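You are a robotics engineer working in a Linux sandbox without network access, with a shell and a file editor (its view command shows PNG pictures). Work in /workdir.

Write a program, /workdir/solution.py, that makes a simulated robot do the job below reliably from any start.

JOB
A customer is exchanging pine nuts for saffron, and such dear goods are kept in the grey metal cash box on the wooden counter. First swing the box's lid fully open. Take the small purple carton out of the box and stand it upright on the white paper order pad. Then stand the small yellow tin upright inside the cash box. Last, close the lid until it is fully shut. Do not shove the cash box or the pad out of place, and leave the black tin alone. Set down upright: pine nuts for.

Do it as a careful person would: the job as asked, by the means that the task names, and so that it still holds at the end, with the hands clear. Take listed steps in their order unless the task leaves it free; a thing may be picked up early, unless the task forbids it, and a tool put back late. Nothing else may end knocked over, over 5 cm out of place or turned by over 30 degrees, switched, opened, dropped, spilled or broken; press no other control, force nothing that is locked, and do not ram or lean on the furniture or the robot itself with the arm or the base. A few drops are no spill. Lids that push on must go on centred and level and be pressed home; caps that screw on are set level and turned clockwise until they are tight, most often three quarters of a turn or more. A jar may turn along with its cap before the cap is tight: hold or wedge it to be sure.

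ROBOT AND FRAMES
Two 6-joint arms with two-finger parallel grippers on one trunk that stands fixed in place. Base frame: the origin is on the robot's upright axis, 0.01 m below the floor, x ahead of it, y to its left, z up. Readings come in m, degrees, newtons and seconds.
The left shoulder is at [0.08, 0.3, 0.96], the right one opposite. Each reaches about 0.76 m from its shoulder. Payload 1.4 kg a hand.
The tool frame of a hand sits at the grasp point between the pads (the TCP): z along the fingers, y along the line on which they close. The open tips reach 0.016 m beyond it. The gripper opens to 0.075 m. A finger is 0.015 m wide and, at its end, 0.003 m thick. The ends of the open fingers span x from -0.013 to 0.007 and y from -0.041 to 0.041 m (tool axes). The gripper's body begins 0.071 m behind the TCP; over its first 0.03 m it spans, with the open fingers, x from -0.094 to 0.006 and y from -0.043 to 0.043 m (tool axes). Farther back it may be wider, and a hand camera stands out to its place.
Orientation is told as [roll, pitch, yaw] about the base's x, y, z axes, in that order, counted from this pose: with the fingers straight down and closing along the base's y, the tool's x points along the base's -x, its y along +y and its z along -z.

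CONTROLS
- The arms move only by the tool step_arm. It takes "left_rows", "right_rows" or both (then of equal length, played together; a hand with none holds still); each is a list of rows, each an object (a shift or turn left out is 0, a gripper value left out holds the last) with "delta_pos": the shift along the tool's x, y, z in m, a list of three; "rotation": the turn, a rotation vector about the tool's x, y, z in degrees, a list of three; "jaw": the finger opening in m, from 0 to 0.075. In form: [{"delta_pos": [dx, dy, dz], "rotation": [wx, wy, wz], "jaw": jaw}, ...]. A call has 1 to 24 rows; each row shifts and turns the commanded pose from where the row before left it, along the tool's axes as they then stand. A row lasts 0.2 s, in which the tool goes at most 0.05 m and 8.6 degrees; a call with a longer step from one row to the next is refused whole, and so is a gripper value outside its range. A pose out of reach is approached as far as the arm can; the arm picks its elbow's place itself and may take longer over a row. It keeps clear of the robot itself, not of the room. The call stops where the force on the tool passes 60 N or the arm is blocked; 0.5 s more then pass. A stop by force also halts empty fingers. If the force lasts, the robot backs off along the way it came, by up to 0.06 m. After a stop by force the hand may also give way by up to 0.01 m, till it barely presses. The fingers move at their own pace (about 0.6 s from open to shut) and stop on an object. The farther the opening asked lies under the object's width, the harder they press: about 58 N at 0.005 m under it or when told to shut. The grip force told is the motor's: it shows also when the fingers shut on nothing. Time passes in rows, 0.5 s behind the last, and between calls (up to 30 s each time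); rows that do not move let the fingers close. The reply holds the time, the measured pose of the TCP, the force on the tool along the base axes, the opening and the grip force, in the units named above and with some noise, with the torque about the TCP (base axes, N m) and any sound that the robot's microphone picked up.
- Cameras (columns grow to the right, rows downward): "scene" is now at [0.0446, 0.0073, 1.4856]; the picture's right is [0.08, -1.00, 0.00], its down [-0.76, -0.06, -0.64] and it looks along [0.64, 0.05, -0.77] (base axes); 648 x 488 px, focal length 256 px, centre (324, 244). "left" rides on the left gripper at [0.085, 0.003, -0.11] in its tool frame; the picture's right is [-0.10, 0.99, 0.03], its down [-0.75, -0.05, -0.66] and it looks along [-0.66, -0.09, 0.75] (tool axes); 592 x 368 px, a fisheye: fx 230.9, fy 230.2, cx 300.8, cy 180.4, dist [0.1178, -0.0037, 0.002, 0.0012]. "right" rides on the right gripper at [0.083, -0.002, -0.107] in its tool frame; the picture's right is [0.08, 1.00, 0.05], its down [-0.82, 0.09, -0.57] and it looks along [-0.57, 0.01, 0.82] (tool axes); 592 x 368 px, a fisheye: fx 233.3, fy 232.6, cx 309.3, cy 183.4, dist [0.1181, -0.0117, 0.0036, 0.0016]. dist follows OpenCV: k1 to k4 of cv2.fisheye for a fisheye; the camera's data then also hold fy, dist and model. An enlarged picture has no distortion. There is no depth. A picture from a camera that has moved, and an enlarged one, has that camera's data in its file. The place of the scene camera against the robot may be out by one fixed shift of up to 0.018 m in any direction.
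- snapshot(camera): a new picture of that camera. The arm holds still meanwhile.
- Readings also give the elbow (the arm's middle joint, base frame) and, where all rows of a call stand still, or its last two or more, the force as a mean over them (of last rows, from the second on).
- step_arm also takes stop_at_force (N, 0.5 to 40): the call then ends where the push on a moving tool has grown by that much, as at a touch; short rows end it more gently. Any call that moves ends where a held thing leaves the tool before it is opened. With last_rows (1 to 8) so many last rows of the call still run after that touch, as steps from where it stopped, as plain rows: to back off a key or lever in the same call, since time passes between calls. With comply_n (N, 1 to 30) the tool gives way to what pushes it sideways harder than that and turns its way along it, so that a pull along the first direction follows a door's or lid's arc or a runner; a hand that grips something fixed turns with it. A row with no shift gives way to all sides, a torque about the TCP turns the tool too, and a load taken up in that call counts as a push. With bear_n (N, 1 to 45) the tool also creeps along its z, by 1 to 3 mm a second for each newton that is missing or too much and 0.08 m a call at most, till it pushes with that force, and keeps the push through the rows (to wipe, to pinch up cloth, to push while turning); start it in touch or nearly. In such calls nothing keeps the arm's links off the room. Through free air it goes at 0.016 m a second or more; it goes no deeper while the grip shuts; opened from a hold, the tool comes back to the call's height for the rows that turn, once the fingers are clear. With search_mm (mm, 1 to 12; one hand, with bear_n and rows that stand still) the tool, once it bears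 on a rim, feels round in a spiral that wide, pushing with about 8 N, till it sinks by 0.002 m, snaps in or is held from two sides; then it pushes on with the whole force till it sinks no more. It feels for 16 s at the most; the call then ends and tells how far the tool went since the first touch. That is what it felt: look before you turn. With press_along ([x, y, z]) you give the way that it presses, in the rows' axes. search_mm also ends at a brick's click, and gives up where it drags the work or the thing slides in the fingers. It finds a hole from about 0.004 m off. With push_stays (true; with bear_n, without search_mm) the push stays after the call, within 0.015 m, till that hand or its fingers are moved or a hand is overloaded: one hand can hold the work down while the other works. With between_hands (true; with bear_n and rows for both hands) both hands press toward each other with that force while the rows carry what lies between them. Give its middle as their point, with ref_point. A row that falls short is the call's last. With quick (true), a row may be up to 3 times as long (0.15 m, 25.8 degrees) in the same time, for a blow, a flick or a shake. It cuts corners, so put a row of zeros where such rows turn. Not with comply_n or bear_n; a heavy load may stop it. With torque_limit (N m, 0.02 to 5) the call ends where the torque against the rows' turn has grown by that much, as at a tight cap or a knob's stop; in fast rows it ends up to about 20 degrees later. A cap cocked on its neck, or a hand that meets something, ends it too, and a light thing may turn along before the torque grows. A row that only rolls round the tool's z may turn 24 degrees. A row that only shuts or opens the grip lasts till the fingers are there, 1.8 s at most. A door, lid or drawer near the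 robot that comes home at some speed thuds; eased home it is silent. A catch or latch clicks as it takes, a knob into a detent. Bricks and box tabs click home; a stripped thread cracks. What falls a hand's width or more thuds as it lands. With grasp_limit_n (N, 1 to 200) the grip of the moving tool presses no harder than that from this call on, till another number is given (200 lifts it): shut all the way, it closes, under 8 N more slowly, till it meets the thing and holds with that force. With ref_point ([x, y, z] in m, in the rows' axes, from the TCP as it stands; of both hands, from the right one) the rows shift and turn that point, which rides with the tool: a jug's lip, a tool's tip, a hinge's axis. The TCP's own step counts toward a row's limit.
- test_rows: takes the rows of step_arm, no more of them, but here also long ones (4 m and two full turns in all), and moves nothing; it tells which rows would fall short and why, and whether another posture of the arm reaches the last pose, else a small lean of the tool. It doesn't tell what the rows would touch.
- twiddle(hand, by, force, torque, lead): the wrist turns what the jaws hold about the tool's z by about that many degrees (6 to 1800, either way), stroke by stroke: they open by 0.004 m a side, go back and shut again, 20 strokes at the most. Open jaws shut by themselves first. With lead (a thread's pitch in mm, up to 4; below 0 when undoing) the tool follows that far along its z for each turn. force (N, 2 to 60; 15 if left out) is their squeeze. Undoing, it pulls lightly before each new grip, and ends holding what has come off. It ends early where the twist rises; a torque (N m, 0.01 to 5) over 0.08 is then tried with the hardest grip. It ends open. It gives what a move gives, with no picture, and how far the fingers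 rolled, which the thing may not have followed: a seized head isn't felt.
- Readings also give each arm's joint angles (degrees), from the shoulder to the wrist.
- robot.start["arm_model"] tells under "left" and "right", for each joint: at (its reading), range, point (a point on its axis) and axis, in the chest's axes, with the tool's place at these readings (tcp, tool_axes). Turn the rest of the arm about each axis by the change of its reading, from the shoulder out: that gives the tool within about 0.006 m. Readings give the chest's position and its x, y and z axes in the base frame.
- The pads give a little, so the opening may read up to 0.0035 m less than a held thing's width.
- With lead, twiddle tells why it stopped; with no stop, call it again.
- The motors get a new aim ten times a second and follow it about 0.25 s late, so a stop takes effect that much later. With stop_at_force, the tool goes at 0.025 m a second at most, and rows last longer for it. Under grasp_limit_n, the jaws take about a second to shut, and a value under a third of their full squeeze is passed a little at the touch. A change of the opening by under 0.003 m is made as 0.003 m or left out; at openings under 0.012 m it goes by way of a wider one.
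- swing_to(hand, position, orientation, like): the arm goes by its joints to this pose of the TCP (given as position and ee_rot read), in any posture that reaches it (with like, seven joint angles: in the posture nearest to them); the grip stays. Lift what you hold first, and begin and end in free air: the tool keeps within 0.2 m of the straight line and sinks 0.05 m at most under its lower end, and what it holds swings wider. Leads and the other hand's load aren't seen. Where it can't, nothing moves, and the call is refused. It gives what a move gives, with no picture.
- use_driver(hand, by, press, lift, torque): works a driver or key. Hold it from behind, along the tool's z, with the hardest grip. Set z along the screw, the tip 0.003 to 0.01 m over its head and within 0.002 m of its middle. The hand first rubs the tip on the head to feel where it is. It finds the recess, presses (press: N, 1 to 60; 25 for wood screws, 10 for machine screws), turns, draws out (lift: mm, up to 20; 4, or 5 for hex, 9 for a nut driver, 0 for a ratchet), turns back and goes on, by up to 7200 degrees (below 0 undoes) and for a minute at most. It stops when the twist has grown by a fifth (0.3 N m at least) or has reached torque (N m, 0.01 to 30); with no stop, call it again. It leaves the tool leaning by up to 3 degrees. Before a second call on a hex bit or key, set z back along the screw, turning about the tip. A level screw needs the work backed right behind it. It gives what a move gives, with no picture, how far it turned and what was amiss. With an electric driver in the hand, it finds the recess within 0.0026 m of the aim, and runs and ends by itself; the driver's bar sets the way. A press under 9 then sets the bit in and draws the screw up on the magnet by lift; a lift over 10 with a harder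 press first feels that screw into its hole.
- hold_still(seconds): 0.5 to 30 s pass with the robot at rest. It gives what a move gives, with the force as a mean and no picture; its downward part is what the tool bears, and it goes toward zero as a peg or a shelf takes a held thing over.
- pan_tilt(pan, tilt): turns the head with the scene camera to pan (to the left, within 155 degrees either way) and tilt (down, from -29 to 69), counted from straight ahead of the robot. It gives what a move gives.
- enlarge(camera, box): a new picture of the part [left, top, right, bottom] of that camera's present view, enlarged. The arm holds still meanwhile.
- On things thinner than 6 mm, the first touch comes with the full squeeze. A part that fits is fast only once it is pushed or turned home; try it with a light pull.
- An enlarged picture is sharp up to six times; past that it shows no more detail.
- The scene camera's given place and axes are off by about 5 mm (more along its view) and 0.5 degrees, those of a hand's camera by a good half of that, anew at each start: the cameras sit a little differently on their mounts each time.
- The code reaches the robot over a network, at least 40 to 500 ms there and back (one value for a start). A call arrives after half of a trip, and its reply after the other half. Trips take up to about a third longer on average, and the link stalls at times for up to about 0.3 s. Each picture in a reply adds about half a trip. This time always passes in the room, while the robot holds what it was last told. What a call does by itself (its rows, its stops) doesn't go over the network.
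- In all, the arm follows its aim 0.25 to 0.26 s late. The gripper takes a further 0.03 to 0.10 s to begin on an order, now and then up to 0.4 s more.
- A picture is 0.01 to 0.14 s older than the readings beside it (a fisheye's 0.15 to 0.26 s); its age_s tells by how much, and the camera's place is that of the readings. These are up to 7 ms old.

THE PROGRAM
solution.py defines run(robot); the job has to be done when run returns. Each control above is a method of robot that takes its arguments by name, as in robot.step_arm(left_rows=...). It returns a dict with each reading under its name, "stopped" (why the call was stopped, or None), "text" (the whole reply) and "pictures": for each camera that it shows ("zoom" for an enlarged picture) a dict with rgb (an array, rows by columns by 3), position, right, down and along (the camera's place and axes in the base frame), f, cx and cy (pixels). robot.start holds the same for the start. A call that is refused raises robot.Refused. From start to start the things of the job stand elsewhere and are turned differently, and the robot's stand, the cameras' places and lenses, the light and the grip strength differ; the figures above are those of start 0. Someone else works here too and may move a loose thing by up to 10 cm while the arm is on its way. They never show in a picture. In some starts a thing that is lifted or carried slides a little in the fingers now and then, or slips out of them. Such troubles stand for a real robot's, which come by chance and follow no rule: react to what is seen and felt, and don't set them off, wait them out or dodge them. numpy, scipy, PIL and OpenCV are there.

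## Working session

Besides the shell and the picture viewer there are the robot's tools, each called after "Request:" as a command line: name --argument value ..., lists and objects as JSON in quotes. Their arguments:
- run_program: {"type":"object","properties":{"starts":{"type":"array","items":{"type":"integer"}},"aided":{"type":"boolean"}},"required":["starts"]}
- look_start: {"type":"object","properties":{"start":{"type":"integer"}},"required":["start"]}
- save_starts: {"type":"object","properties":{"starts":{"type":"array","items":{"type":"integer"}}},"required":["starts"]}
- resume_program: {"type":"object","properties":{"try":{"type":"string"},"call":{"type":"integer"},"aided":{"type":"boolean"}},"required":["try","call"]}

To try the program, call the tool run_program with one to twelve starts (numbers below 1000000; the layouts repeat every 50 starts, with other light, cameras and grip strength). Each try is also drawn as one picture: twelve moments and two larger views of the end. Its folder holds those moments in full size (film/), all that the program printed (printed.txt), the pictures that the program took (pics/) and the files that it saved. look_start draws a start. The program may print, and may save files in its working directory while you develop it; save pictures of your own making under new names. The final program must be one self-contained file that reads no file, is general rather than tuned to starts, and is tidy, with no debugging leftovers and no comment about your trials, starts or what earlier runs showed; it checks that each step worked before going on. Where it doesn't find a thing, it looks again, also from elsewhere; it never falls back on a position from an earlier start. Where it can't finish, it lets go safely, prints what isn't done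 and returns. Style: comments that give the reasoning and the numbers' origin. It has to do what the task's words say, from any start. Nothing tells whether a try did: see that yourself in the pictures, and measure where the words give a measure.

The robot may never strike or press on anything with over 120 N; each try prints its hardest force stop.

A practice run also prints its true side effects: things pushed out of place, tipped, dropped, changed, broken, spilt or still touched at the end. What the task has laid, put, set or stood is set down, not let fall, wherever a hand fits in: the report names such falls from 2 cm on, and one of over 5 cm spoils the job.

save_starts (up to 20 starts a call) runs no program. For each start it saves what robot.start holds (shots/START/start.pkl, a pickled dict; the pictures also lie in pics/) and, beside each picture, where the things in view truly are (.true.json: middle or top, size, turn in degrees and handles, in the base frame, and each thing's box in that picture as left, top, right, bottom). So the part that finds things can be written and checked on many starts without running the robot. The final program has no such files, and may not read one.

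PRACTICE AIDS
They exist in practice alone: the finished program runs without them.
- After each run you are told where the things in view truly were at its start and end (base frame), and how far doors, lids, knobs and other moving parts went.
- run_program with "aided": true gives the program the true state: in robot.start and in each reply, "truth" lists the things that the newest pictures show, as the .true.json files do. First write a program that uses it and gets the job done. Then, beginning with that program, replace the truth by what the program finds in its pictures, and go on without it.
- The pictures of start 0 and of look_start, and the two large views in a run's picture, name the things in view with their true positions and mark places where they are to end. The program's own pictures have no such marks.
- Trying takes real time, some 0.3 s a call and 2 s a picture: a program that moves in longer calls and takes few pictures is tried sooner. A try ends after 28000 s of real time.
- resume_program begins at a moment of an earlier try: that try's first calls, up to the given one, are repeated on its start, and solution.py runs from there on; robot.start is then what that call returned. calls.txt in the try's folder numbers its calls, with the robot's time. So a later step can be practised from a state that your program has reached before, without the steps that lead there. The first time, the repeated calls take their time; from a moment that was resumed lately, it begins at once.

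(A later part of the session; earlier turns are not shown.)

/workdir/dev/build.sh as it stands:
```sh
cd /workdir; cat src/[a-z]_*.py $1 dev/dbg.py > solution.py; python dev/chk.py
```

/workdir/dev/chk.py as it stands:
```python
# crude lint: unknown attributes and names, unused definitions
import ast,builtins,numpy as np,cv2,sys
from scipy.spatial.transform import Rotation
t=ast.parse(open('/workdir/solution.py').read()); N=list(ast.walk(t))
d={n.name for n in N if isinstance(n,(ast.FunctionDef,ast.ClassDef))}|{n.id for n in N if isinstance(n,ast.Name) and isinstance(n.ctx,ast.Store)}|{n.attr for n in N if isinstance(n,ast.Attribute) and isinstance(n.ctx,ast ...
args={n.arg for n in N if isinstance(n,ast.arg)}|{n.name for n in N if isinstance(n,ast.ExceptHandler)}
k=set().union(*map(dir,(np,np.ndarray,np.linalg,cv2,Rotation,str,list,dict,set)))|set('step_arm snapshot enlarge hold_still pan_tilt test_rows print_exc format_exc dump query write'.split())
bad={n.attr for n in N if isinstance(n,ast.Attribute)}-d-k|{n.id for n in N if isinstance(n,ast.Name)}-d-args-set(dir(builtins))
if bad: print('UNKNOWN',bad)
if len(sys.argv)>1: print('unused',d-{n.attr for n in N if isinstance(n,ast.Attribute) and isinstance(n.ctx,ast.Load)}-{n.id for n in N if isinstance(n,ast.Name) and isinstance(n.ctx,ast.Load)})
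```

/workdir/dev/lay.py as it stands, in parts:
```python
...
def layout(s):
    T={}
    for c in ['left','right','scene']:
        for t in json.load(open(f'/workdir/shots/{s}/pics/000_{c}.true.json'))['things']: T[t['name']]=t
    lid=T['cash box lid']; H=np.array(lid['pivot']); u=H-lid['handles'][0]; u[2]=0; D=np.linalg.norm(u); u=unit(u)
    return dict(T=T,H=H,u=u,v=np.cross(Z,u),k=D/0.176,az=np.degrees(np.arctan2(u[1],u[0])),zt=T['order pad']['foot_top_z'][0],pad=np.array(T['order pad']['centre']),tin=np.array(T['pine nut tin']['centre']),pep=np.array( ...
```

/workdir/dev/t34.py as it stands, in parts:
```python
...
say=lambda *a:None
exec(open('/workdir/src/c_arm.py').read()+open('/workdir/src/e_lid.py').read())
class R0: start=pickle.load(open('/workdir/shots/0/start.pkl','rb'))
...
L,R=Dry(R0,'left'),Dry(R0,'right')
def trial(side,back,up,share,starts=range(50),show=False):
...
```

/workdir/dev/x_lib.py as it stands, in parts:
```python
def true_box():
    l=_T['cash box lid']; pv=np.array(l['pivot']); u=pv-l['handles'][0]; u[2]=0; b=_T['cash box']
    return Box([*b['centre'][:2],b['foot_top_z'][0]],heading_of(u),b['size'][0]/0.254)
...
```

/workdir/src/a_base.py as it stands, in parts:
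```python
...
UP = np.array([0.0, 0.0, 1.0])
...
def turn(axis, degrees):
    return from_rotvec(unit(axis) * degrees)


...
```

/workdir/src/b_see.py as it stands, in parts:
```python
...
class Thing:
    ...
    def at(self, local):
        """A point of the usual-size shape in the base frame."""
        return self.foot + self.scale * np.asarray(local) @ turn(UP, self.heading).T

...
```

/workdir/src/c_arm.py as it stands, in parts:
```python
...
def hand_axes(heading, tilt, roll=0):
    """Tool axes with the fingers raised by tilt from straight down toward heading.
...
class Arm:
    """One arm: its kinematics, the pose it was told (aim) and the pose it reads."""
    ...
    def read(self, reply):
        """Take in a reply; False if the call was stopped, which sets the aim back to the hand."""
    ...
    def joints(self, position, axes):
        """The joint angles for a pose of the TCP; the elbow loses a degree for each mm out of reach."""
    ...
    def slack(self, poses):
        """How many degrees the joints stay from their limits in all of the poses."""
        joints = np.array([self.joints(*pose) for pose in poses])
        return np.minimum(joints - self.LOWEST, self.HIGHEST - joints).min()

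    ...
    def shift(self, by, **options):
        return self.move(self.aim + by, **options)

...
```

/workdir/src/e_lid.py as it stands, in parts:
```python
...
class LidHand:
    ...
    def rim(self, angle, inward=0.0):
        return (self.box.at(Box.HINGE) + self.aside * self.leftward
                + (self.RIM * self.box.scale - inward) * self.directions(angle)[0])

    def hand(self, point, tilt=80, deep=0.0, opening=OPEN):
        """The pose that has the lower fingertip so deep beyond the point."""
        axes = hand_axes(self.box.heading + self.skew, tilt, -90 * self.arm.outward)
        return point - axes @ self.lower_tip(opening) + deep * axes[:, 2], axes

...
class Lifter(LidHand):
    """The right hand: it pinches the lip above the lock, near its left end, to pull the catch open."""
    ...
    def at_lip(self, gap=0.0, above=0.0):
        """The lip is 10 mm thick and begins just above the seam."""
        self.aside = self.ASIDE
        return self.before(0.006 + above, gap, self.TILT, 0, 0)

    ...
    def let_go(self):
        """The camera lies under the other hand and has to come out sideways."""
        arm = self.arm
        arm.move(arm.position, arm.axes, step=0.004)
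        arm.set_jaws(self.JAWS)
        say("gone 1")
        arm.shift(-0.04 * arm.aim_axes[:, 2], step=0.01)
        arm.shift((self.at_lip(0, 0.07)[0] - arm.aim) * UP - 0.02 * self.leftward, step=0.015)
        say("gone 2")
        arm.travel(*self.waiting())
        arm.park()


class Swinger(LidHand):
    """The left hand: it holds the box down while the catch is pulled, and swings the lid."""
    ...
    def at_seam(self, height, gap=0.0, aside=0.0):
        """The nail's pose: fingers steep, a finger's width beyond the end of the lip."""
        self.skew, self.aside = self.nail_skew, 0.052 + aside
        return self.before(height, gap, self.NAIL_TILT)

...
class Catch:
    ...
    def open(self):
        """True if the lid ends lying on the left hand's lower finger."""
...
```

```bash
cd /workdir/dev && cat > t35.py <<'EOF'
from t34 import *
for s in (0,2,14):
    ly=layout(s); box=true_box(ly); a,b=Swinger(L,None,box),Lifter(R,None,box); T=ly['T']
    for b.skew in range(6,41,4):
        if R.slack([b.at_lip(0.04,0.08),b.at_lip(0.04),b.at_lip()])>6: break
    a.nail_skew=-22-b.skew/2; a.at_seam(0)
    print(s,box.foot,box.heading,b.skew); o=box.at((-0.085,0,0.055)); M=turn(UP,box.heading)
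    p,ax=a.hand(a.rim(11),55,0.026); print('L cam',(p+ax@[.085,0,-.115]-o)@M*100,'wrist',(p-ax@Arm.TOOL-o)@M*100)
    R.tr=[]; R.aim,R.aim_axes=R.position,R.axes=b.at_lip(0,0.03); b.let_go()
    for p,ax in R.tr[1:24:2]: print((p-o)@M*100,(p+ax@[.085,0,-.115]-o)@M*100,R.joints(p,ax).round())
print(R.joints(R.home[:3], hand_axes(*R.home[3:])))
EOF
python t35.py
```

```text
0 [0.51 0.06 0.91] -8.176197098445543 6
L cam [-9.08  0.22 12.33] wrist [-7.43 13.69 15.28]
[-1.54  1.43  3.74] [-13.82   8.69   4.74] [ 62.  26. 118. -43. -64. 100.]
[-4.18  1.16  3.97] [-16.46   8.41   4.97] [ 65.  24. 121. -42. -67. 102.]
[-5.5   0.35  5.31] [-17.78   7.61   6.31] [ 67.  20. 123. -39. -69. 103.]
[-5.5  -0.98  7.74] [-17.78   6.27   8.74] [ 67.  14. 124. -34. -68. 103.]
[-3.95 -1.88  9.23] [-15.95   5.82  10.28] [ 64.  13. 122. -32. -68. 103.]
[-2.4  -2.78 10.71] [-14.1    5.36  11.82] [ 62.  12. 121. -30. -68. 103.]
[-0.92 -3.83 12.22] [-12.31   4.74  13.39] [ 60.  10. 119. -28. -68. 103.]
[ 0.48 -5.02 13.75] [-10.58   3.96  14.97] [ 58.   9. 117. -26. -68. 103.]
[ 1.88 -6.21 15.29] [-8.84  3.16 16.57] [ 56.   8. 115. -24. -68. 103.]
[ 3.08 -7.67 16.85] [-7.29  2.09 18.18] [ 54.   7. 114. -22. -68. 103.]
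[ 4.27 -9.13 18.41] [-5.73  1.   19.79] [ 52.   5. 112. -20. -68. 103.]
[  5.33 -10.71  19.97] [-4.28 -0.23 21.41] [ 49.   4. 110. -18. -69. 103.]
2 [0.61 0.17 0.91] -12.596573235818504 6
L cam [-9.06  0.22 12.47] wrist [-7.42 13.69 15.42]
[-1.53  1.43  3.74] [-13.82   8.69   4.74] [ 60.  57.  64. -19. -66. 101.]
[-4.18  1.16  3.97] [-16.46   8.41   4.97] [ 62.  54.  69. -19. -68. 103.]
[-5.5   0.35  5.31] [-17.78   7.61   6.31] [ 63.  50.  72. -18. -69. 103.]
[-5.5  -0.98  7.74] [-17.78   6.27   8.74] [ 63.  45.  76. -17. -69. 103.]
[-4.15 -2.28  9.1 ] [-16.23   5.31  10.12] [ 62.  43.  76. -15. -69. 103.]
[-2.81 -3.58 10.46] [-14.67   4.34  11.5 ] [ 60.  41.  77. -14. -69. 103.]
[-1.46 -4.87 11.82] [-13.11   3.36  12.87] [ 58.  39.  77. -12. -69. 103.]
[-0.31 -6.37 13.13] [-11.73   2.18  14.19] [ 57.  37.  77. -11. -69. 103.]
[ 0.84 -7.86 14.43] [-10.34   0.99  15.51] [ 55.  35.  78. -10. -69. 103.]
[ 1.99 -9.36 15.73] [-8.94 -0.21 16.83] [ 54.  33.  78.  -8. -69. 103.]
[  2.92 -11.02  16.97] [-7.76 -1.58 18.08] [ 52.  31.  78.  -7. -69. 103.]
[  3.85 -12.68  18.2 ] [-6.57 -2.95 19.33] [ 51.  29.  79.  -5. -69. 103.]
14 [ 0.56 -0.04  0.9 ] 4.969740728110303 6
L cam [-9.06  0.22 12.5 ] wrist [-7.41 13.69 15.44]
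[-1.53  1.43  3.74] [-13.81   8.69   4.74] [ 39.  14. 143. -61. -28.  93.]
[-4.17  1.16  3.97] [-16.46   8.41   4.97] [ 42.   9. 148. -62. -30.  93.]
[-5.5   0.35  5.31] [-17.78   7.61   6.31] [ 42.   3. 151. -58. -31.  93.]
[-5.5  -0.98  7.74] [-17.78   6.27   8.74] [ 40.  -4. 150. -50. -28.  93.]
[-4.31 -1.64  9.27] [-16.39   5.96  10.18] [ 38.  -5. 147. -47. -29.  93.]
[-3.12 -2.3  10.81] [-14.98   5.65  11.61] [ 37.  -5. 144. -45. -29.  93.]
[-2.09 -3.13 12.44] [-13.72   5.16  13.15] [ 35.  -5. 141. -43. -29.  93.]
[-1.06 -3.96 14.07] [-12.45   4.67  14.69] [ 34.  -6. 138. -40. -29.  93.]
[-0.21 -4.94 15.78] [-11.35   4.01  16.3 ] [ 32.  -6. 135. -38. -29.  93.]
[ 0.64 -5.92 17.49] [-10.24   3.35  17.92] [ 31.  -7. 132. -35. -30.  93.]
[ 1.28 -7.04 19.26] [-9.32  2.55 19.59] [ 29.  -7. 129. -33. -30.  93.]
[ 1.92 -8.15 21.03] [-8.4   1.75 21.28] [ 28.  -7. 126. -31. -30.  93.]
[-30.7  -13.29  85.16  78.13   0.35  -0.61]
```

```bash
cd /workdir/dev && cat > t35.py <<'EOF'
from t34 import *
for side,up in ((0.12,0.06),(0.14,0.08),(0.16,0.10)):
    trial(side,0,up,[0.5,1,1,0.4,0,0]); trial(side,0,up,[0.6,1,1,0.6,0.2,0])
EOF
python t35.py
```

```text
0.12 0 0.06 [0.5, 1, 1, 0.4, 0, 0] z 142.0
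   slack [(27, 7), (45, 8), (47, 9), (1, 9), (6, 9)]
   box [(2, 15), (9, 17), (10, 17), (40, 17), (1, 17)]
   A [(41, -2), (45, -1), (0, 0), (40, 0), (35, 0)]
   tins [(18, 22), (33, 23), (13, 24), (6, 25), (35, 26)]
   reg [(47, 113), (35, 122), (49, 122), (19, 123), (38, 126)]
0.12 0 0.06 [0.6, 1, 1, 0.6, 0.2, 0] z 132.0
   slack [(27, 7), (45, 8), (47, 9), (1, 9), (12, 9)]
   box [(2, 11), (10, 11), (40, 12), (32, 12), (35, 13)]
   A [(41, -10), (45, -5), (0, -1), (40, 0), (35, 0)]
   tins [(18, 21), (33, 21), (13, 22), (6, 22), (22, 25)]
   reg [(19, 74), (49, 81), (47, 86), (6, 96), (43, 97)]
0.14 0 0.08 [0.5, 1, 1, 0.4, 0, 0] z 142.0
   slack [(45, 8), (27, 9), (47, 9), (1, 9), (6, 9)]
   box [(2, 26), (40, 28), (1, 29), (45, 29), (9, 29)]
   A [(24, 7), (41, 7), (47, 7), (27, 7), (22, 8)]
   tins [(18, 42), (33, 43), (13, 44), (6, 46), (22, 49)]
   reg [(47, 116), (49, 119), (19, 119), (35, 122), (5, 126)]
0.14 0 0.08 [0.6, 1, 1, 0.6, 0.2, 0] z 132.0
   slack [(45, 8), (27, 9), (47, 9), (1, 9), (12, 9)]
   box [(2, 22), (9, 24), (46, 25), (10, 25), (1, 25)]
   A [(24, 7), (41, 7), (47, 7), (27, 7), (22, 8)]
   tins [(18, 41), (33, 42), (13, 42), (6, 43), (20, 47)]
   reg [(19, 73), (49, 86), (47, 91), (6, 94), (43, 96)]
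0.16 0 0.1 [0.5, 1, 1, 0.4, 0, 0] z 142.0
   slack [(45, 8), (47, 9), (1, 9), (2, 9), (6, 9)]
   box [(45, 37), (2, 38), (40, 38), (9, 39), (32, 39)]
   A [(24, 7), (41, 7), (47, 7), (27, 7), (22, 8)]
   tins [(18, 63), (33, 64), (19, 64), (13, 64), (28, 66)]
   reg [(49, 115), (19, 118), (35, 122), (47, 122), (38, 126)]
0.16 0 0.1 [0.6, 1, 1, 0.6, 0.2, 0] z 132.0
   slack [(45, 8), (47, 9), (1, 9), (4, 9), (12, 9)]
   box [(2, 36), (45, 37), (40, 37), (4, 37), (0, 37)]
   A [(24, 7), (41, 7), (47, 7), (27, 7), (22, 8)]
   tins [(18, 62), (19, 62), (33, 63), (13, 63), (6, 63)]
   reg [(19, 74), (49, 90), (43, 93), (6, 94), (47, 95)]
```

```bash
cd /workdir && python - <<'EOF'
import re
s=open('src/e_lid.py').read()
s=s.replace("arm.shift((self.at_lip(0, 0.07)[0] - arm.aim) * UP - 0.02 * self.leftward, step=0.015)","arm.shift((self.at_lip(0, 0.09)[0] - arm.aim) * UP - 0.16 * self.leftward, step=0.02)")
open('src/e_lid.py','w').write(s)
EOF
cd dev && cat > t35.py <<'EOF'
from t34 import *
for s in range(50):
    ly=layout(s); box=true_box(ly); a,b=Swinger(L,None,box),Lifter(R,None,box); T=ly['T']
    for b.skew in range(6,41,4):
        if R.slack([b.at_lip(0.04,0.08),b.at_lip(0.04),b.at_lip()])>6: break
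    a.nail_skew=-22-b.skew/2
    P=[a.at_seam(0.09,-0.025),a.at_seam(0.032,-0.025),a.at_seam(0.055,0.025),a.at_seam(0)]
    if L.slack(P)<14: print(s,box.foot,round(box.heading),b.skew,a.nail_skew,[round(L.slack([p])) for p in P],L.joints(*P[1]).round(),L.joints(*P[3]).round())
EOF
python t35.py
```

```text
5 [0.46 0.09 0.89] 14 6 -25.0 [17, 17, 11, 15] [ -26.  -11.  121.   28.   10. -101.] [ -29.  -14.  131.   22.   12. -103.]
6 [0.51 0.05 0.91] 21 6 -25.0 [8, 8, 1, 5] [ -31.    3.  104.   33.   18. -110.] [ -35.    1.  114.   27.   20. -113.]
27 [ 0.51 -0.08  0.91] 4 6 -25.0 [14, 14, 10, 13] [ -39.   21.   83.   34.   12. -104.] [ -41.   17.   95.   26.   14. -105.]
33 [0.56 0.04 0.91] 21 6 -25.0 [11, 11, 6, 8] [ -28.   13.   93.   33.   16. -107.] [ -30.   11.  103.   26.   17. -110.]
38 [0.53 0.   0.9 ] 15 6 -25.0 [10, 10, 5, 8] [ -34.   10.   97.   32.   16. -108.] [ -37.    8.  107.   25.   18. -110.]
44 [0.65 0.17 0.9 ] -6 6 -25.0 [-7, 34, 42, 52] [  2.  41.  53.  48. -22. -64.] [  2.  33.  73.  36. -22. -64.]
47 [0.59 0.12 0.89] -23 10 -27.0 [14, 37, 37, 47] [ -1.  39.  58.  51. -31. -50.] [ -0.  33.  75.  41. -31. -49.]
49 [0.55 0.02 0.9 ] 12 6 -25.0 [18, 18, 13, 16] [ -27.   12.   96.   30.   10. -100.] [ -30.    9.  107.   22.   11. -102.]
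```

```bash
cd /workdir && grep -n "0.16 \* self.leftward" src/e_lid.py && sh dev/build.sh
```

```text
118:        arm.shift((self.at_lip(0, 0.09)[0] - arm.aim) * UP - 0.16 * self.leftward, step=0.02)
```

Request:
run_program --starts '[52,56,61,62,80,94,97,77]' --aided true

```text
start 52: the program ran to its end; ended at 232 s after 235 calls; force stops 0; side effects: cash box lid is still touched; picture: runs/086_start52/film.png
truly, at the start (base frame, m): cash box lid middle [0.603, 0.167, 0.987], turned to -0.0 degrees (shut 0.0, open 105.0); saffron carton middle [0.584, 0.171, 0.941], turned 78.0 degrees; order pad middle [0.576, -0.146, 0.91], turned 11.0 degrees; pine nut tin middle [0.411, -0.099, 0.936], turned 180.0 degrees; pepper tin middle [0.43, -0.199, 0.936], turned 132.0 degrees; cash box middle [0.605, 0.167, 0.934], turned -102.0 degrees; cash register drawer middle [0.647, -0.448, 0.941], slid to 0.0 (shut 0.0, open 0.24); cash register void key middle [0.648, -0.298, 1.075], slid to -0.0 (shut 0.0, open 0.004); cash register drawer release key middle [0.645, -0.35, 1.075], slid to -0.0 (shut 0.0, open 0.004); cash register total key middle [0.638, -0.454, 1.075], slid to -0.0 (shut 0.0, open 0.004); cash register bag key middle [0.698, -0.301, 1.075], slid to -0.0 (shut 0.0, open 0.004); cash register juice key middle [0.695, -0.353, 1.075], slid to -0.0 (shut 0.0, open 0.004); cash register chestnuts key middle [0.692, -0.405, 1.075], slid to -0.0 (shut 0.0, open 0.004)
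truly, at the end (base frame, m): cash box lid middle [0.612, 0.154, 0.988], turned to 0.0 degrees (shut 0.0, open 105.0); saffron carton middle [0.594, 0.159, 0.941], turned 74.0 degrees; order pad middle [0.576, -0.146, 0.91], turned 11.0 degrees; pine nut tin middle [0.411, -0.099, 0.936], turned 180.0 degrees; cash box middle [0.614, 0.154, 0.935], turned -106.0 degrees; pepper tin middle [0.43, -0.199, 0.936], turned 132.0 degrees
truly, parts that move: cash box lid turns from 0 (shut) to 105 (open) degrees: -0 at the start, -0 to 105 on the way, 0 at the end; cash register drawer slides from 0 (shut) to 240 (open) mm: 0 at the start, 0 to 0 on the way, 0 at the end; cash register void key slides from 0 (shut) to 4 (open) mm: -0 at the start, -0 to -0 on the way, -0 at the end; cash register drawer release key slides from 0 (shut) to 4 (open) mm: -0 at the start, -0 to -0 on the way, -0 at the end; cash register total key slides from 0 (shut) to 4 (open) mm: -0 at the start, -0 to -0 on the way, -0 at the end; cash register bag key slides from 0 (shut) to 4 (open) mm: -0 at the start, -0 to -0 on the way, -0 at the end; cash register juice key slides from 0 (shut) to 4 (open) mm: -0 at the start, -0 to -0 on the way, -0 at the end; cash register chestnuts key slides from 0 (shut) to 4 (open) mm: -0 at the start, -0 to -0 on the way, -0 at the end
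Failure('the left arm cannot reach that far')

start 56: the program ran to its end; ended at 396 s after 256 calls; force stops 0; side effects: none; picture: runs/086_start56/film.png
truly, at the start (base frame, m): cash box lid middle [0.505, 0.047, 0.983], turned to -0.0 degrees (shut 0.0, open 105.0); saffron carton middle [0.489, 0.04, 0.942], turned 111.0 degrees; order pad middle [0.561, -0.221, 0.912], turned 72.0 degrees; pine nut tin middle [0.398, -0.216, 0.937], turned 122.0 degrees; pepper tin middle [0.39, -0.327, 0.937], turned 130.0 degrees; cash box middle [0.507, 0.047, 0.934], turned -69.0 degrees; cash register drawer release key middle [0.611, -0.417, 1.077], slid to -0.0 (shut 0.0, open 0.004); cash register total key middle [0.617, -0.521, 1.077], slid to -0.0 (shut 0.0, open 0.004); cash register void key middle [0.608, -0.365, 1.077], slid to -0.0 (shut 0.0, open 0.004); cash register drawer middle [0.625, -0.515, 0.943], slid to 0.0 (shut 0.0, open 0.24); cash register chestnuts key middle [0.664, -0.466, 1.077], slid to -0.0 (shut 0.0, open 0.004); cash register juice key middle [0.661, -0.414, 1.077], slid to -0.0 (shut 0.0, open 0.004); cash register parsley key middle [0.667, -0.518, 1.077], slid to -0.0 (shut 0.0, open 0.004); cash register bag key middle [0.658, -0.362, 1.077], slid to -0.0 (shut 0.0, open 0.004)
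truly, at the end (base frame, m): cash box lid middle [0.511, 0.05, 0.983], turned to -0.0 degrees (shut 0.0, open 105.0); saffron carton middle [0.562, -0.225, 0.946], turned 44.0 degrees; order pad middle [0.561, -0.221, 0.912], turned 72.0 degrees; pine nut tin middle [0.5, 0.024, 0.941], turned 139.0 degrees; cash box top [0.513, 0.051, 0.912], turned -70.0 degrees; pepper tin middle [0.39, -0.327, 0.937], turned 130.0 degrees; cash register drawer release key middle [0.611, -0.417, 1.077], slid to -0.0 (shut 0.0, open 0.004); cash register void key middle [0.608, -0.365, 1.077], slid to -0.0 (shut 0.0, open 0.004); cash register total key middle [0.617, -0.521, 1.077], slid to -0.0 (shut 0.0, open 0.004); cash register juice key middle [0.661, -0.414, 1.077], slid to -0.0 (shut 0.0, open 0.004); cash register bag key middle [0.658, -0.362, 1.077], slid to -0.0 (shut 0.0, open 0.004); cash register chestnuts key middle [0.664, -0.466, 1.077], slid to -0.0 (shut 0.0, open 0.004); cash register drawer middle [0.625, -0.515, 0.943], slid to 0.0 (shut 0.0, open 0.24); cash register parsley key middle [0.667, -0.518, 1.077], slid to -0.0 (shut 0.0, open 0.004); cash register wine key middle [0.711, -0.412, 1.077], slid to -0.0 (shut 0.0, open 0.004); cash register granita key middle [0.708, -0.36, 1.077], slid to -0.0 (shut 0.0, open 0.004)
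truly, parts that move: cash box lid turns from 0 (shut) to 105 (open) degrees: -0 at the start, -0 to 105 on the way, -0 at the end; cash register drawer release key slides from 0 (shut) to 4 (open) mm: -0 at the start, -0 to -0 on the way, -0 at the end; cash register total key slides from 0 (shut) to 4 (open) mm: -0 at the start, -0 to -0 on the way, -0 at the end; cash register void key slides from 0 (shut) to 4 (open) mm: -0 at the start, -0 to -0 on the way, -0 at the end; cash register drawer slides from 0 (shut) to 240 (open) mm: 0 at the start, 0 to 0 on the way, 0 at the end; cash register chestnuts key slides from 0 (shut) to 4 (open) mm: -0 at the start, -0 to -0 on the way, -0 at the end; cash register juice key slides from 0 (shut) to 4 (open) mm: -0 at the start, -0 to -0 on the way, -0 at the end; cash register parsley key slides from 0 (shut) to 4 (open) mm: -0 at the start, -0 to -0 on the way, -0 at the end

start 61: the program ran to its end; ended at 659 s after 422 calls; force stops 0; side effects: none; picture: runs/086_start61/film.png
truly, at the start (base frame, m): cash box lid middle [0.621, 0.177, 0.982], turned to -0.0 degrees (shut 0.0, open 105.0); saffron carton middle [0.603, 0.179, 0.937], turned 83.0 degrees; order pad middle [0.663, -0.184, 0.908], turned -173.0 degrees; pine nut tin middle [0.568, -0.043, 0.933], turned 41.0 degrees; pepper tin middle [0.515, -0.209, 0.933], turned 91.0 degrees; cash box middle [0.624, 0.177, 0.931], turned -97.0 degrees; cash register drawer middle [0.752, -0.435, 0.938], slid to 0.0 (shut 0.0, open 0.24); cash register void key middle [0.739, -0.286, 1.072], slid to -0.0 (shut 0.0, open 0.004); cash register drawer release key middle [0.74, -0.338, 1.072], slid to -0.0 (shut 0.0, open 0.004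); cash register total key middle [0.744, -0.442, 1.072], slid to -0.0 (shut 0.0, open 0.004); cash register bag key middle [0.789, -0.284, 1.072], slid to -0.0 (shut 0.0, open 0.004); cash register juice key middle [0.79, -0.336, 1.072], slid to -0.0 (shut 0.0, open 0.004); cash register chestnuts key middle [0.792, -0.388, 1.072], slid to -0.0 (shut 0.0, open 0.004)
truly, at the end (base frame, m): cash box lid middle [0.623, 0.175, 0.982], turned to -0.0 degrees (shut 0.0, open 105.0); saffron carton middle [0.647, -0.186, 0.941], turned -15.0 degrees; order pad middle [0.663, -0.184, 0.908], turned -173.0 degrees; pine nut tin middle [0.624, 0.172, 0.937], turned 61.0 degrees; cash box top [0.625, 0.174, 0.908], turned -96.0 degrees; pepper tin middle [0.515, -0.209, 0.933], turned 91.0 degrees
truly, parts that move: cash box lid turns from 0 (shut) to 105 (open) degrees: -0 at the start, -0 to 105 on the way, -0 at the end; cash register drawer slides from 0 (shut) to 240 (open) mm: 0 at the start, 0 to 0 on the way, 0 at the end; cash register void key slides from 0 (shut) to 4 (open) mm: -0 at the start, -0 to -0 on the way, -0 at the end; cash register drawer release key slides from 0 (shut) to 4 (open) mm: -0 at the start, -0 to -0 on the way, -0 at the end; cash register total key slides from 0 (shut) to 4 (open) mm: -0 at the start, -0 to -0 on the way, -0 at the end; cash register bag key slides from 0 (shut) to 4 (open) mm: -0 at the start, -0 to -0 on the way, -0 at the end; cash register juice key slides from 0 (shut) to 4 (open) mm: -0 at the start, -0 to -0 on the way, -0 at the end; cash register chestnuts key slides from 0 (shut) to 4 (open) mm: -0 at the start, -0 to -0 on the way, -0 at the end

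start 62: the program ran to its end; ended at 319 s after 246 calls; force stops 0; side effects: none; picture: runs/086_start62/film.png
truly, at the start (base frame, m): cash box lid middle [0.562, -0.016, 0.975], turned to -0.0 degrees (shut 0.0, open 105.0); saffron carton middle [0.545, -0.014, 0.936], turned 82.0 degrees; order pad middle [0.547, -0.308, 0.906], turned 96.0 degrees; pine nut tin middle [0.412, -0.235, 0.931], turned 105.0 degrees; pepper tin middle [0.395, -0.377, 0.931], turned 99.0 degrees; cash register drawer release key middle [0.6, -0.515, 1.07], slid to -0.0 (shut 0.0, open 0.004); cash register void key middle [0.605, -0.463, 1.07], slid to -0.0 (shut 0.0, open 0.004); cash register total key middle [0.589, -0.618, 1.07], slid to -0.0 (shut 0.0, open 0.004); cash register drawer middle [0.598, -0.613, 0.936], slid to 0.0 (shut 0.0, open 0.24); cash register juice key middle [0.65, -0.52, 1.07], slid to -0.0 (shut 0.0, open 0.004); cash register bag key middle [0.655, -0.468, 1.07], slid to -0.0 (shut 0.0, open 0.004); cash register chestnuts key middle [0.644, -0.572, 1.07], slid to -0.0 (shut 0.0, open 0.004); cash box middle [0.564, -0.017, 0.927], turned -98.0 degrees; cash register parsley key middle [0.639, -0.624, 1.07], slid to -0.0 (shut 0.0, open 0.004)
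truly, at the end (base frame, m): cash box lid middle [0.567, -0.014, 0.975], turned to -0.0 degrees (shut 0.0, open 105.0); saffron carton middle [0.555, -0.307, 0.94], turned 89.0 degrees; order pad middle [0.55, -0.308, 0.906], turned 97.0 degrees; pine nut tin middle [0.565, -0.014, 0.935], turned 104.0 degrees; cash box top [0.57, -0.015, 0.905], turned -102.0 degrees; pepper tin middle [0.395, -0.377, 0.931], turned 99.0 degrees; cash register void key middle [0.605, -0.463, 1.07], slid to -0.0 (shut 0.0, open 0.004); cash register drawer release key middle [0.6, -0.515, 1.07], slid to -0.0 (shut 0.0, open 0.004); cash register total key middle [0.589, -0.618, 1.07], slid to -0.0 (shut 0.0, open 0.004); cash register bag key middle [0.655, -0.468, 1.07], slid to -0.0 (shut 0.0, open 0.004); cash register juice key middle [0.65, -0.52, 1.07], slid to -0.0 (shut 0.0, open 0.004); cash register chestnuts key middle [0.644, -0.572, 1.07], slid to -0.0 (shut 0.0, open 0.004); cash register drawer middle [0.598, -0.613, 0.936], slid to 0.0 (shut 0.0, open 0.24); cash register parsley key middle [0.639, -0.624, 1.07], slid to -0.0 (shut 0.0, open 0.004); cash register granita key middle [0.705, -0.474, 1.07], slid to -0.0 (shut 0.0, open 0.004); cash register wine key middle [0.699, -0.525, 1.07], slid to -0.0 (shut 0.0, open 0.004)
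truly, parts that move: cash box lid turns from 0 (shut) to 105 (open) degrees: -0 at the start, -0 to 105 on the way, -0 at the end; cash register drawer release key slides from 0 (shut) to 4 (open) mm: -0 at the start, -0 to -0 on the way, -0 at the end; cash register void key slides from 0 (shut) to 4 (open) mm: -0 at the start, -0 to -0 on the way, -0 at the end; cash register total key slides from 0 (shut) to 4 (open) mm: -0 at the start, -0 to -0 on the way, -0 at the end; cash register drawer slides from 0 (shut) to 240 (open) mm: 0 at the start, 0 to 0 on the way, 0 at the end; cash register juice key slides from 0 (shut) to 4 (open) mm: -0 at the start, -0 to -0 on the way, -0 at the end; cash register bag key slides from 0 (shut) to 4 (open) mm: -0 at the start, -0 to -0 on the way, -0 at the end; cash register chestnuts key slides from 0 (shut) to 4 (open) mm: -0 at the start, -0 to -0 on the way, -0 at the end

start 80: the program ran to its end; ended at 954 s after 617 calls; force stops 0; side effects: none; picture: runs/086_start80/film.png
truly, at the start (base frame, m): cash box lid middle [0.542, 0.127, 0.972], turned to -0.0 degrees (shut 0.0, open 105.0); saffron carton middle [0.526, 0.133, 0.933], turned 69.0 degrees; order pad middle [0.659, -0.1, 0.904], turned 99.0 degrees; pine nut tin middle [0.464, -0.083, 0.93], turned -166.0 degrees; pepper tin middle [0.398, -0.256, 0.93], turned 103.0 degrees; cash box middle [0.544, 0.126, 0.925], turned -111.0 degrees; cash register drawer middle [0.648, -0.425, 0.935], slid to 0.0 (shut 0.0, open 0.24); cash register total key middle [0.64, -0.431, 1.069], slid to -0.0 (shut 0.0, open 0.004); cash register drawer release key middle [0.645, -0.327, 1.069], slid to -0.0 (shut 0.0, open 0.004); cash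 register void key middle [0.648, -0.275, 1.069], slid to -0.0 (shut 0.0, open 0.004); cash register chestnuts key middle [0.692, -0.381, 1.069], slid to -0.0 (shut 0.0, open 0.004); cash register parsley key middle [0.69, -0.433, 1.069], slid to -0.0 (shut 0.0, open 0.004); cash register juice key middle [0.695, -0.33, 1.069], slid to -0.0 (shut 0.0, open 0.004)
truly, at the end (base frame, m): cash box lid middle [0.672, 0.069, 1.026], turned to 105.0 degrees (shut 0.0, open 105.0); saffron carton middle [0.536, 0.079, 0.933], turned 60.0 degrees; order pad middle [0.659, -0.1, 0.904], turned 99.0 degrees; pine nut tin middle [0.464, -0.083, 0.93], turned -166.0 degrees; cash box top [0.56, 0.116, 0.904], turned -113.0 degrees; pepper tin middle [0.398, -0.256, 0.93], turned 103.0 degrees; cash register total key middle [0.64, -0.431, 1.069], slid to -0.0 (shut 0.0, open 0.004); cash register drawer release key middle [0.645, -0.327, 1.069], slid to -0.0 (shut 0.0, open 0.004); cash register void key middle [0.648, -0.275, 1.069], slid to -0.0 (shut 0.0, open 0.004); cash register drawer middle [0.648, -0.425, 0.935], slid to 0.0 (shut 0.0, open 0.24); cash register parsley key middle [0.69, -0.433, 1.069], slid to -0.0 (shut 0.0, open 0.004); cash register chestnuts key middle [0.692, -0.381, 1.069], slid to -0.0 (shut 0.0, open 0.004); cash register juice key middle [0.695, -0.33, 1.069], slid to -0.0 (shut 0.0, open 0.004); card terminal clear key middle [0.488, -0.783, 0.954], slid to -0.0 (shut 0.0, open 0.004); cash register bag key middle [0.698, -0.278, 1.069], slid to -0.0 (shut 0.0, open 0.004)
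truly, parts that move: cash box lid turns from 0 (shut) to 105 (open) degrees: -0 at the start, -0 to 105 on the way, 105 at the end; cash register drawer slides from 0 (shut) to 240 (open) mm: 0 at the start, 0 to 0 on the way, 0 at the end; cash register total key slides from 0 (shut) to 4 (open) mm: -0 at the start, -0 to -0 on the way, -0 at the end; cash register drawer release key slides from 0 (shut) to 4 (open) mm: -0 at the start, -0 to -0 on the way, -0 at the end; cash register void key slides from 0 (shut) to 4 (open) mm: -0 at the start, -0 to -0 on the way, -0 at the end; cash register chestnuts key slides from 0 (shut) to 4 (open) mm: -0 at the start, -0 to -0 on the way, -0 at the end; cash register parsley key slides from 0 (shut) to 4 (open) mm: -0 at the start, -0 to -0 on the way, -0 at the end; cash register juice key slides from 0 (shut) to 4 (open) mm: -0 at the start, -0 to -0 on the way, -0 at the end
Failure('the purple carton does not get to its place')

start 94: the program ran to its end; ended at 632 s after 394 calls; force stops 0; side effects: none; picture: runs/086_start94/film.png
truly, at the start (base frame, m): cash box lid middle [0.651, 0.171, 0.976], turned to -0.0 degrees (shut 0.0, open 105.0); saffron carton middle [0.634, 0.173, 0.936], turned 84.0 degrees; order pad middle [0.686, -0.078, 0.906], turned 120.0 degrees; pine nut tin middle [0.5, 0.076, 0.931], turned -36.0 degrees; pepper tin middle [0.519, -0.223, 0.931], turned 110.0 degrees; cash box middle [0.653, 0.171, 0.928], turned -96.0 degrees; cash register drawer middle [0.755, -0.41, 0.936], slid to 0.0 (shut 0.0, open 0.24); cash register drawer release key middle [0.745, -0.312, 1.071], slid to -0.0 (shut 0.0, open 0.004); cash register void key middle [0.743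, -0.26, 1.071], slid to -0.0 (shut 0.0, open 0.004); cash register total key middle [0.747, -0.416, 1.071], slid to -0.0 (shut 0.0, open 0.004); cash register juice key middle [0.795, -0.311, 1.071], slid to -0.0 (shut 0.0, open 0.004); cash register bag key middle [0.793, -0.259, 1.071], slid to -0.0 (shut 0.0, open 0.004); cash register chestnuts key middle [0.796, -0.363, 1.071], slid to -0.0 (shut 0.0, open 0.004)
truly, at the end (base frame, m): cash box lid middle [0.662, 0.171, 0.976], turned to -0.0 degrees (shut 0.0, open 105.0); saffron carton middle [0.667, -0.084, 0.941], turned 14.0 degrees; order pad middle [0.688, -0.077, 0.906], turned 120.0 degrees; pine nut tin middle [0.667, 0.16, 0.935], turned -53.0 degrees; cash box top [0.664, 0.171, 0.906], turned -99.0 degrees; pepper tin middle [0.519, -0.223, 0.931], turned 110.0 degrees
truly, parts that move: cash box lid turns from 0 (shut) to 105 (open) degrees: -0 at the start, -0 to 105 on the way, -0 at the end; cash register drawer slides from 0 (shut) to 240 (open) mm: 0 at the start, 0 to 0 on the way, 0 at the end; cash register drawer release key slides from 0 (shut) to 4 (open) mm: -0 at the start, -0 to -0 on the way, -0 at the end; cash register void key slides from 0 (shut) to 4 (open) mm: -0 at the start, -0 to -0 on the way, -0 at the end; cash register total key slides from 0 (shut) to 4 (open) mm: -0 at the start, -0 to -0 on the way, -0 at the end; cash register juice key slides from 0 (shut) to 4 (open) mm: -0 at the start, -0 to -0 on the way, -0 at the end; cash register bag key slides from 0 (shut) to 4 (open) mm: -0 at the start, -0 to -0 on the way, -0 at the end; cash register chestnuts key slides from 0 (shut) to 4 (open) mm: -0 at the start, -0 to -0 on the way, -0 at the end

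start 97: the program ran to its end; ended at 199 s after 178 calls; force stops 0; side effects: cash box lid is still touched; picture: runs/086_start97/film.png
truly, at the start (base frame, m): cash box lid middle [0.588, 0.12, 0.962], turned to -0.0 degrees (shut 0.0, open 105.0); order pad middle [0.553, -0.09, 0.895], turned -88.0 degrees; pine nut tin middle [0.418, 0.072, 0.921], turned -85.0 degrees; pepper tin middle [0.412, -0.253, 0.921], turned 43.0 degrees; cash box middle [0.59, 0.12, 0.916], turned -113.0 degrees; cash register total key middle [0.604, -0.434, 1.059], slid to -0.0 (shut 0.0, open 0.004); card terminal clear key middle [0.441, -0.78, 0.944], slid to -0.0 (shut 0.0, open 0.004); cash register drawer middle [0.613, -0.428, 0.925], slid to 0.0 (shut 0.0, open 0.24); cash register drawer release key middle [0.614, -0.33, 1.059], slid to -0.0 (shut 0.0, open 0.004); card terminal 7 key middle [0.476, -0.784, 0.944], slid to -0.0 (shut 0.0, open 0.004); cash register parsley key middle [0.654, -0.438, 1.059], slid to -0.0 (shut 0.0, open 0.004); card terminal 0 key middle [0.438, -0.814, 0.944], slid to -0.0 (shut 0.0, open 0.004); cash register void key middle [0.618, -0.278, 1.059], slid to -0.0 (shut 0.0, open 0.004); cash register chestnuts key middle [0.659, -0.386, 1.059], slid to -0.0 (shut 0.0, open 0.004); card terminal 4 key middle [0.511, -0.787, 0.944], slid to -0.0 (shut 0.0, open 0.004); card terminal 8 key middle [0.473, -0.817, 0.944], slid to -0.0 (shut 0.0, open 0.004)
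truly, at the end (base frame, m): cash box lid middle [0.597, 0.12, 0.962], turned to -0.0 degrees (shut 0.0, open 105.0); saffron carton middle [0.581, 0.126, 0.924], turned 69.0 degrees; order pad middle [0.553, -0.09, 0.895], turned -88.0 degrees; pine nut tin middle [0.409, -0.096, 0.921], turned -86.0 degrees; cash box middle [0.599, 0.12, 0.916], turned -111.0 degrees; pepper tin middle [0.412, -0.253, 0.921], turned 43.0 degrees
truly, parts that move: cash box lid turns from 0 (shut) to 105 (open) degrees: -0 at the start, -0 to -0 on the way, -0 at the end; cash register total key slides from 0 (shut) to 4 (open) mm: -0 at the start, -0 to -0 on the way, -0 at the end; card terminal clear key slides from 0 (shut) to 4 (open) mm: -0 at the start, -0 to -0 on the way, -0 at the end; cash register drawer slides from 0 (shut) to 240 (open) mm: 0 at the start, 0 to 0 on the way, 0 at the end; cash register drawer release key slides from 0 (shut) to 4 (open) mm: -0 at the start, -0 to -0 on the way, -0 at the end; card terminal 7 key slides from 0 (shut) to 4 (open) mm: -0 at the start, -0 to -0 on the way, -0 at the end; cash register parsley key slides from 0 (shut) to 4 (open) mm: -0 at the start, -0 to -0 on the way, -0 at the end; card terminal 0 key slides from 0 (shut) to 4 (open) mm: -0 at the start, -0 to -0 on the way, -0 at the end
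Failure('the left arm cannot reach that far')

start 77: the program ran to its end; ended at 438 s after 297 calls; force stops 0; side effects: none; picture: runs/086_start77/film.png
truly, at the start (base frame, m): cash box lid middle [0.509, -0.084, 0.98], turned to -0.0 degrees (shut 0.0, open 105.0); order pad middle [0.573, -0.356, 0.913], turned -16.0 degrees; pine nut tin middle [0.367, -0.18, 0.937], turned 105.0 degrees; pepper tin middle [0.34, -0.464, 0.937], turned 81.0 degrees; cash register void key middle [0.585, -0.497, 1.077], slid to -0.0 (shut 0.0, open 0.004); cash register drawer release key middle [0.579, -0.548, 1.077], slid to -0.0 (shut 0.0, open 0.004); cash register total key middle [0.568, -0.652, 1.077], slid to -0.0 (shut 0.0, open 0.004); cash register drawer middle [0.577, -0.647, 0.943], slid to 0.0 (shut 0.0, open 0.24); cash register bag key middle [0.635, -0.502, 1.077], slid to -0.0 (shut 0.0, open 0.004); cash register juice key middle [0.629, -0.554, 1.077], slid to -0.0 (shut 0.0, open 0.004); cash register chestnuts key middle [0.624, -0.605, 1.077], slid to -0.0 (shut 0.0, open 0.004); cash register parsley key middle [0.618, -0.657, 1.077], slid to -0.0 (shut 0.0, open 0.004); cash box middle [0.511, -0.084, 0.933], turned -86.0 degrees; cash register granita key middle [0.684, -0.507, 1.077], slid to -0.0 (shut 0.0, open 0.004)
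truly, at the end (base frame, m): cash box lid middle [0.518, -0.083, 0.98], turned to -0.0 degrees (shut 0.0, open 105.0); saffron carton middle [0.571, -0.351, 0.946], turned 91.0 degrees; order pad middle [0.573, -0.356, 0.913], turned -16.0 degrees; pine nut tin middle [0.503, -0.082, 0.941], turned 121.0 degrees; pepper tin middle [0.34, -0.464, 0.937], turned 81.0 degrees; cash register void key middle [0.585, -0.497, 1.077], slid to -0.0 (shut 0.0, open 0.004); cash register drawer release key middle [0.579, -0.548, 1.077], slid to -0.0 (shut 0.0, open 0.004); cash register bag key middle [0.635, -0.502, 1.077], slid to -0.0 (shut 0.0, open 0.004); cash register total key middle [0.568, -0.652, 1.077], slid to -0.0 (shut 0.0, open 0.004); cash register juice key middle [0.629, -0.554, 1.077], slid to -0.0 (shut 0.0, open 0.004); cash register chestnuts key middle [0.624, -0.605, 1.077], slid to -0.0 (shut 0.0, open 0.004); cash register drawer middle [0.577, -0.647, 0.943], slid to 0.0 (shut 0.0, open 0.24); cash register parsley key middle [0.618, -0.657, 1.077], slid to -0.0 (shut 0.0, open 0.004); cash register granita key middle [0.684, -0.507, 1.077], slid to -0.0 (shut 0.0, open 0.004); cash register wine key middle [0.679, -0.559, 1.077], slid to -0.0 (shut 0.0, open 0.004); cash register oil key middle [0.673, -0.611, 1.077], slid to -0.0 (shut 0.0, open 0.004)
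truly, parts that move: cash box lid turns from 0 (shut) to 105 (open) degrees: -0 at the start, -0 to 105 on the way, -0 at the end; cash register void key slides from 0 (shut) to 4 (open) mm: -0 at the start, -0 to -0 on the way, -0 at the end; cash register drawer release key slides from 0 (shut) to 4 (open) mm: -0 at the start, -0 to -0 on the way, -0 at the end; cash register total key slides from 0 (shut) to 4 (open) mm: -0 at the start, -0 to -0 on the way, -0 at the end; cash register drawer slides from 0 (shut) to 240 (open) mm: 0 at the start, 0 to 0 on the way, 0 at the end; cash register bag key slides from 0 (shut) to 4 (open) mm: -0 at the start, -0 to -0 on the way, -0 at the end; cash register juice key slides from 0 (shut) to 4 (open) mm: -0 at the start, -0 to -0 on the way, -0 at the end; cash register chestnuts key slides from 0 (shut) to 4 (open) mm: -0 at the start, -0 to -0 on the way, -0 at the end
```

```bash
cd /workdir; for s in 52 97; do echo "== $s"; grep -v '^ ' runs/086_start$s/log.txt | grep -vE 'see |seat [2-9] |arc|lowered|go [0-9]|lock shift|held up|sight|holding' | sed 's/lid 105.0 box/B/; s/  */ /g; s/\[ /[/g; s/ \]/]/g; s/ carton \[.*//; s/ tin \[.*//' | cut -c1-170; grep -A3 -E 'in (set_nail|swing_up|feel_top|hand_over|locate)' runs/086_start$s/log.txt | head -3; done
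```

```text
== 52
#21 spread 30 -37 || lid -0.0 box 0,0 y0 t0
#56 touched 4.4 [6.1 -0.1 2.7] || lid -0.0 box 4,-2 y0 t0
#59 touch height -0.01927 || lid -0.0 box 4,-2 y0 t0
#81 touched 0.8 [-7. 5.9 2.9] || lid -0.0 box 6,0 y-1 t0
#82 lip 0.0085 [0.8 5.9 4.6] || lid -0.0 box 8,0 y-2 t0
#89 top [-0.8 2.9 1.9] || lid -0.0 box 8,0 y-2 t0
#94 nail [-2.5 1.5 14.8] [4.5 32.9 66.7 51.6 -33.2 -44.7] || lid 0.0 box 8,0 y-2 t0
#102 seat 12 [-4.6 6. -3.8] || lid 0.0 box 8,0 y-2 t0
#104 pull 12 True [-4.7 5.7 -3.7] [-3.7 4.5 5.5] 0.0085 || lid 0.1 box 8,0 y-2 t0
#106 pull 16 True [-4.8 5.6 -3.7] [-3.8 4.7 5.2] 0.0085 || lid 0.1 box 8,0 y-2 t0
#108 pull 20 True [-4.5 5.6 -3.8] [-1.8 2.9 36.7] 0.0092 || lid 8.4 box 8,0 y-2 t0
#109 relaxed [13.2 -8. 19.6] [6.4 -11.6 62.7] 0.009 || lid 16.4 box 8,-14 y-5 t1
#110 propped [28.3 -10.5 17.] [6.4 -11.6 62.7] 0.009 || lid 18.7 box 8,-16 y-5 t1
#112 gone 1 || lid 25.0 box 2,-15 y-3 t0
#114 gone 2 || lid 19.2 box 2,-15 y-3 t0
#116 lifter gone [28.3 -10.5 17.] || lid 18.6 box 2,-15 y-3 t0
#117 half [1.9 -0.9 -44.3] || lid 22.0 box 2,-15 y-3 t0
#118 inside [1. -0.3 -40.2] || lid 41.4 box 2,-15 y-3 t0
#126 let go || lid 104.8 box 2,-15 y-3 t0
#128 !! None ['heard: click'] || lid -0.0 box 2,-15 y-3 t0
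#129 pushed [1.7 -10. 0.] || lid -0.0 box 2,-15 y-3 t0
#131 wood behind 1 || lid -0.0 box 2,-15 y-3 t0
#142 spread 36 -40 || lid -0.0 box 2,-15 y-3 t0
#179 touched 0.8 [6.6 2. -14.8] || lid -0.0 box 2,-15 y-3 t0
#182 touch height -0.03512 || lid -0.0 box 2,-15 y-3 t0
#205 touched 0.8 [-21.2 6.7 -1.4] || lid -0.0 box 5,-14 y-4 t0
#206 lip 0 [2.3 1.5 9.4] || lid -0.0 box 5,-14 y-4 t0
#234 touched 0.6 [12.2 -0.9 -1.9] || lid -0.0 box 7,-13 y-5 t0
#235 lip 0.0087 [1.1 2.9 -1.5] || lid 0.0 box 9,-13 y-4 t0
#235 range [[28.9 -8.3 79.2 79.3 -2.5 -2.]
Traceback (most recent call last):
<run_path>.Failure: the left arm cannot reach that far

#235 end || lid 0.0 box 9,-13 y-4 t0
  File "solution.py", line 839, in feel_top
    arm.travel(*self.at_seam(0.09, -0.025), jaw=OPEN)
    ~~~~~~~~~~^^^^^^^^^^^^^^^^^^^^^^^^^^^^^^^^^^^^^^^
== 97
#22 spread 38 -41 || lid -0.0 box 0,0 y0 t0
#25 plan direct 1 0.6164 ('left', 0.04747695187603912) [41.8 6.6 93.9 -30. 25.] [41.5 -2.2 93.9 -30. 25.] || lid -0.0 box 0,0 y0 t0
#28 offset [-4.6 5.6 -2.3] || lid -0.0 box 0,0 y0 t0
#44 down [-0.452 -0.188 1.751] || lid -0.0 box 0,0 y0 t0
#47 gripped 0.0461 0.04748 || lid -0.0 box 0,0 y0 t0
#64 standing [0.787 -0.793 0.651] || lid -0.0 box 0,0 y0 t0
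#66 released || lid -0.0 box 0,0 y0 t0
#67 risen || lid -0.0 box 0,0 y0 t0
#71 plan direct 1 0.5754 ('right', 0.047546450863072603) [41.5 -1.9 94. 30. 25.] [41.1 -9.8 94. 30. 25.] || lid -0.0 box 0,0 y0 t0
#74 offset [-0.9 3.4 3.1] || lid -0.0 box 0,0 y0 t0
#91 down [0.1 0.258 0.178] || lid -0.0 box 0,0 y0 t0
#94 gripped 0.0458 0.04755 || lid -0.0 box 0,0 y0 t0
#113 standing [-0. -0. -3.4] || lid -0.0 box 0,0 y0 t0
#115 released || lid -0.0 box 0,0 y0 t0
#116 risen || lid -0.0 box 0,0 y0 t0
#154 touched 3.4 [11.1 -3.8 3.2] || lid -0.0 box 3,-2 y0 t0
#157 touch height -0.01375 || lid -0.0 box 3,-2 y0 t0
#177 touched 1 [-10.1 6. 1.4] || lid -0.0 box 4,-1 y0 t0
#178 lip 0.007 [4.2 2.6 11.7] || lid -0.0 box 9,0 y2 t0
#178 range [[28.9 -8.3 79.3 79.4 -2.5 -1.5]
Traceback (most recent call last):
<run_path>.Failure: the left arm cannot reach that far

#178 end || lid -0.0 box 9,0 y2 t0
  File "solution.py", line 839, in feel_top
    arm.travel(*self.at_seam(0.09, -0.025), jaw=OPEN)
    ~~~~~~~~~~^^^^^^^^^^^^^^^^^^^^^^^^^^^^^^^^^^^^^^^
```

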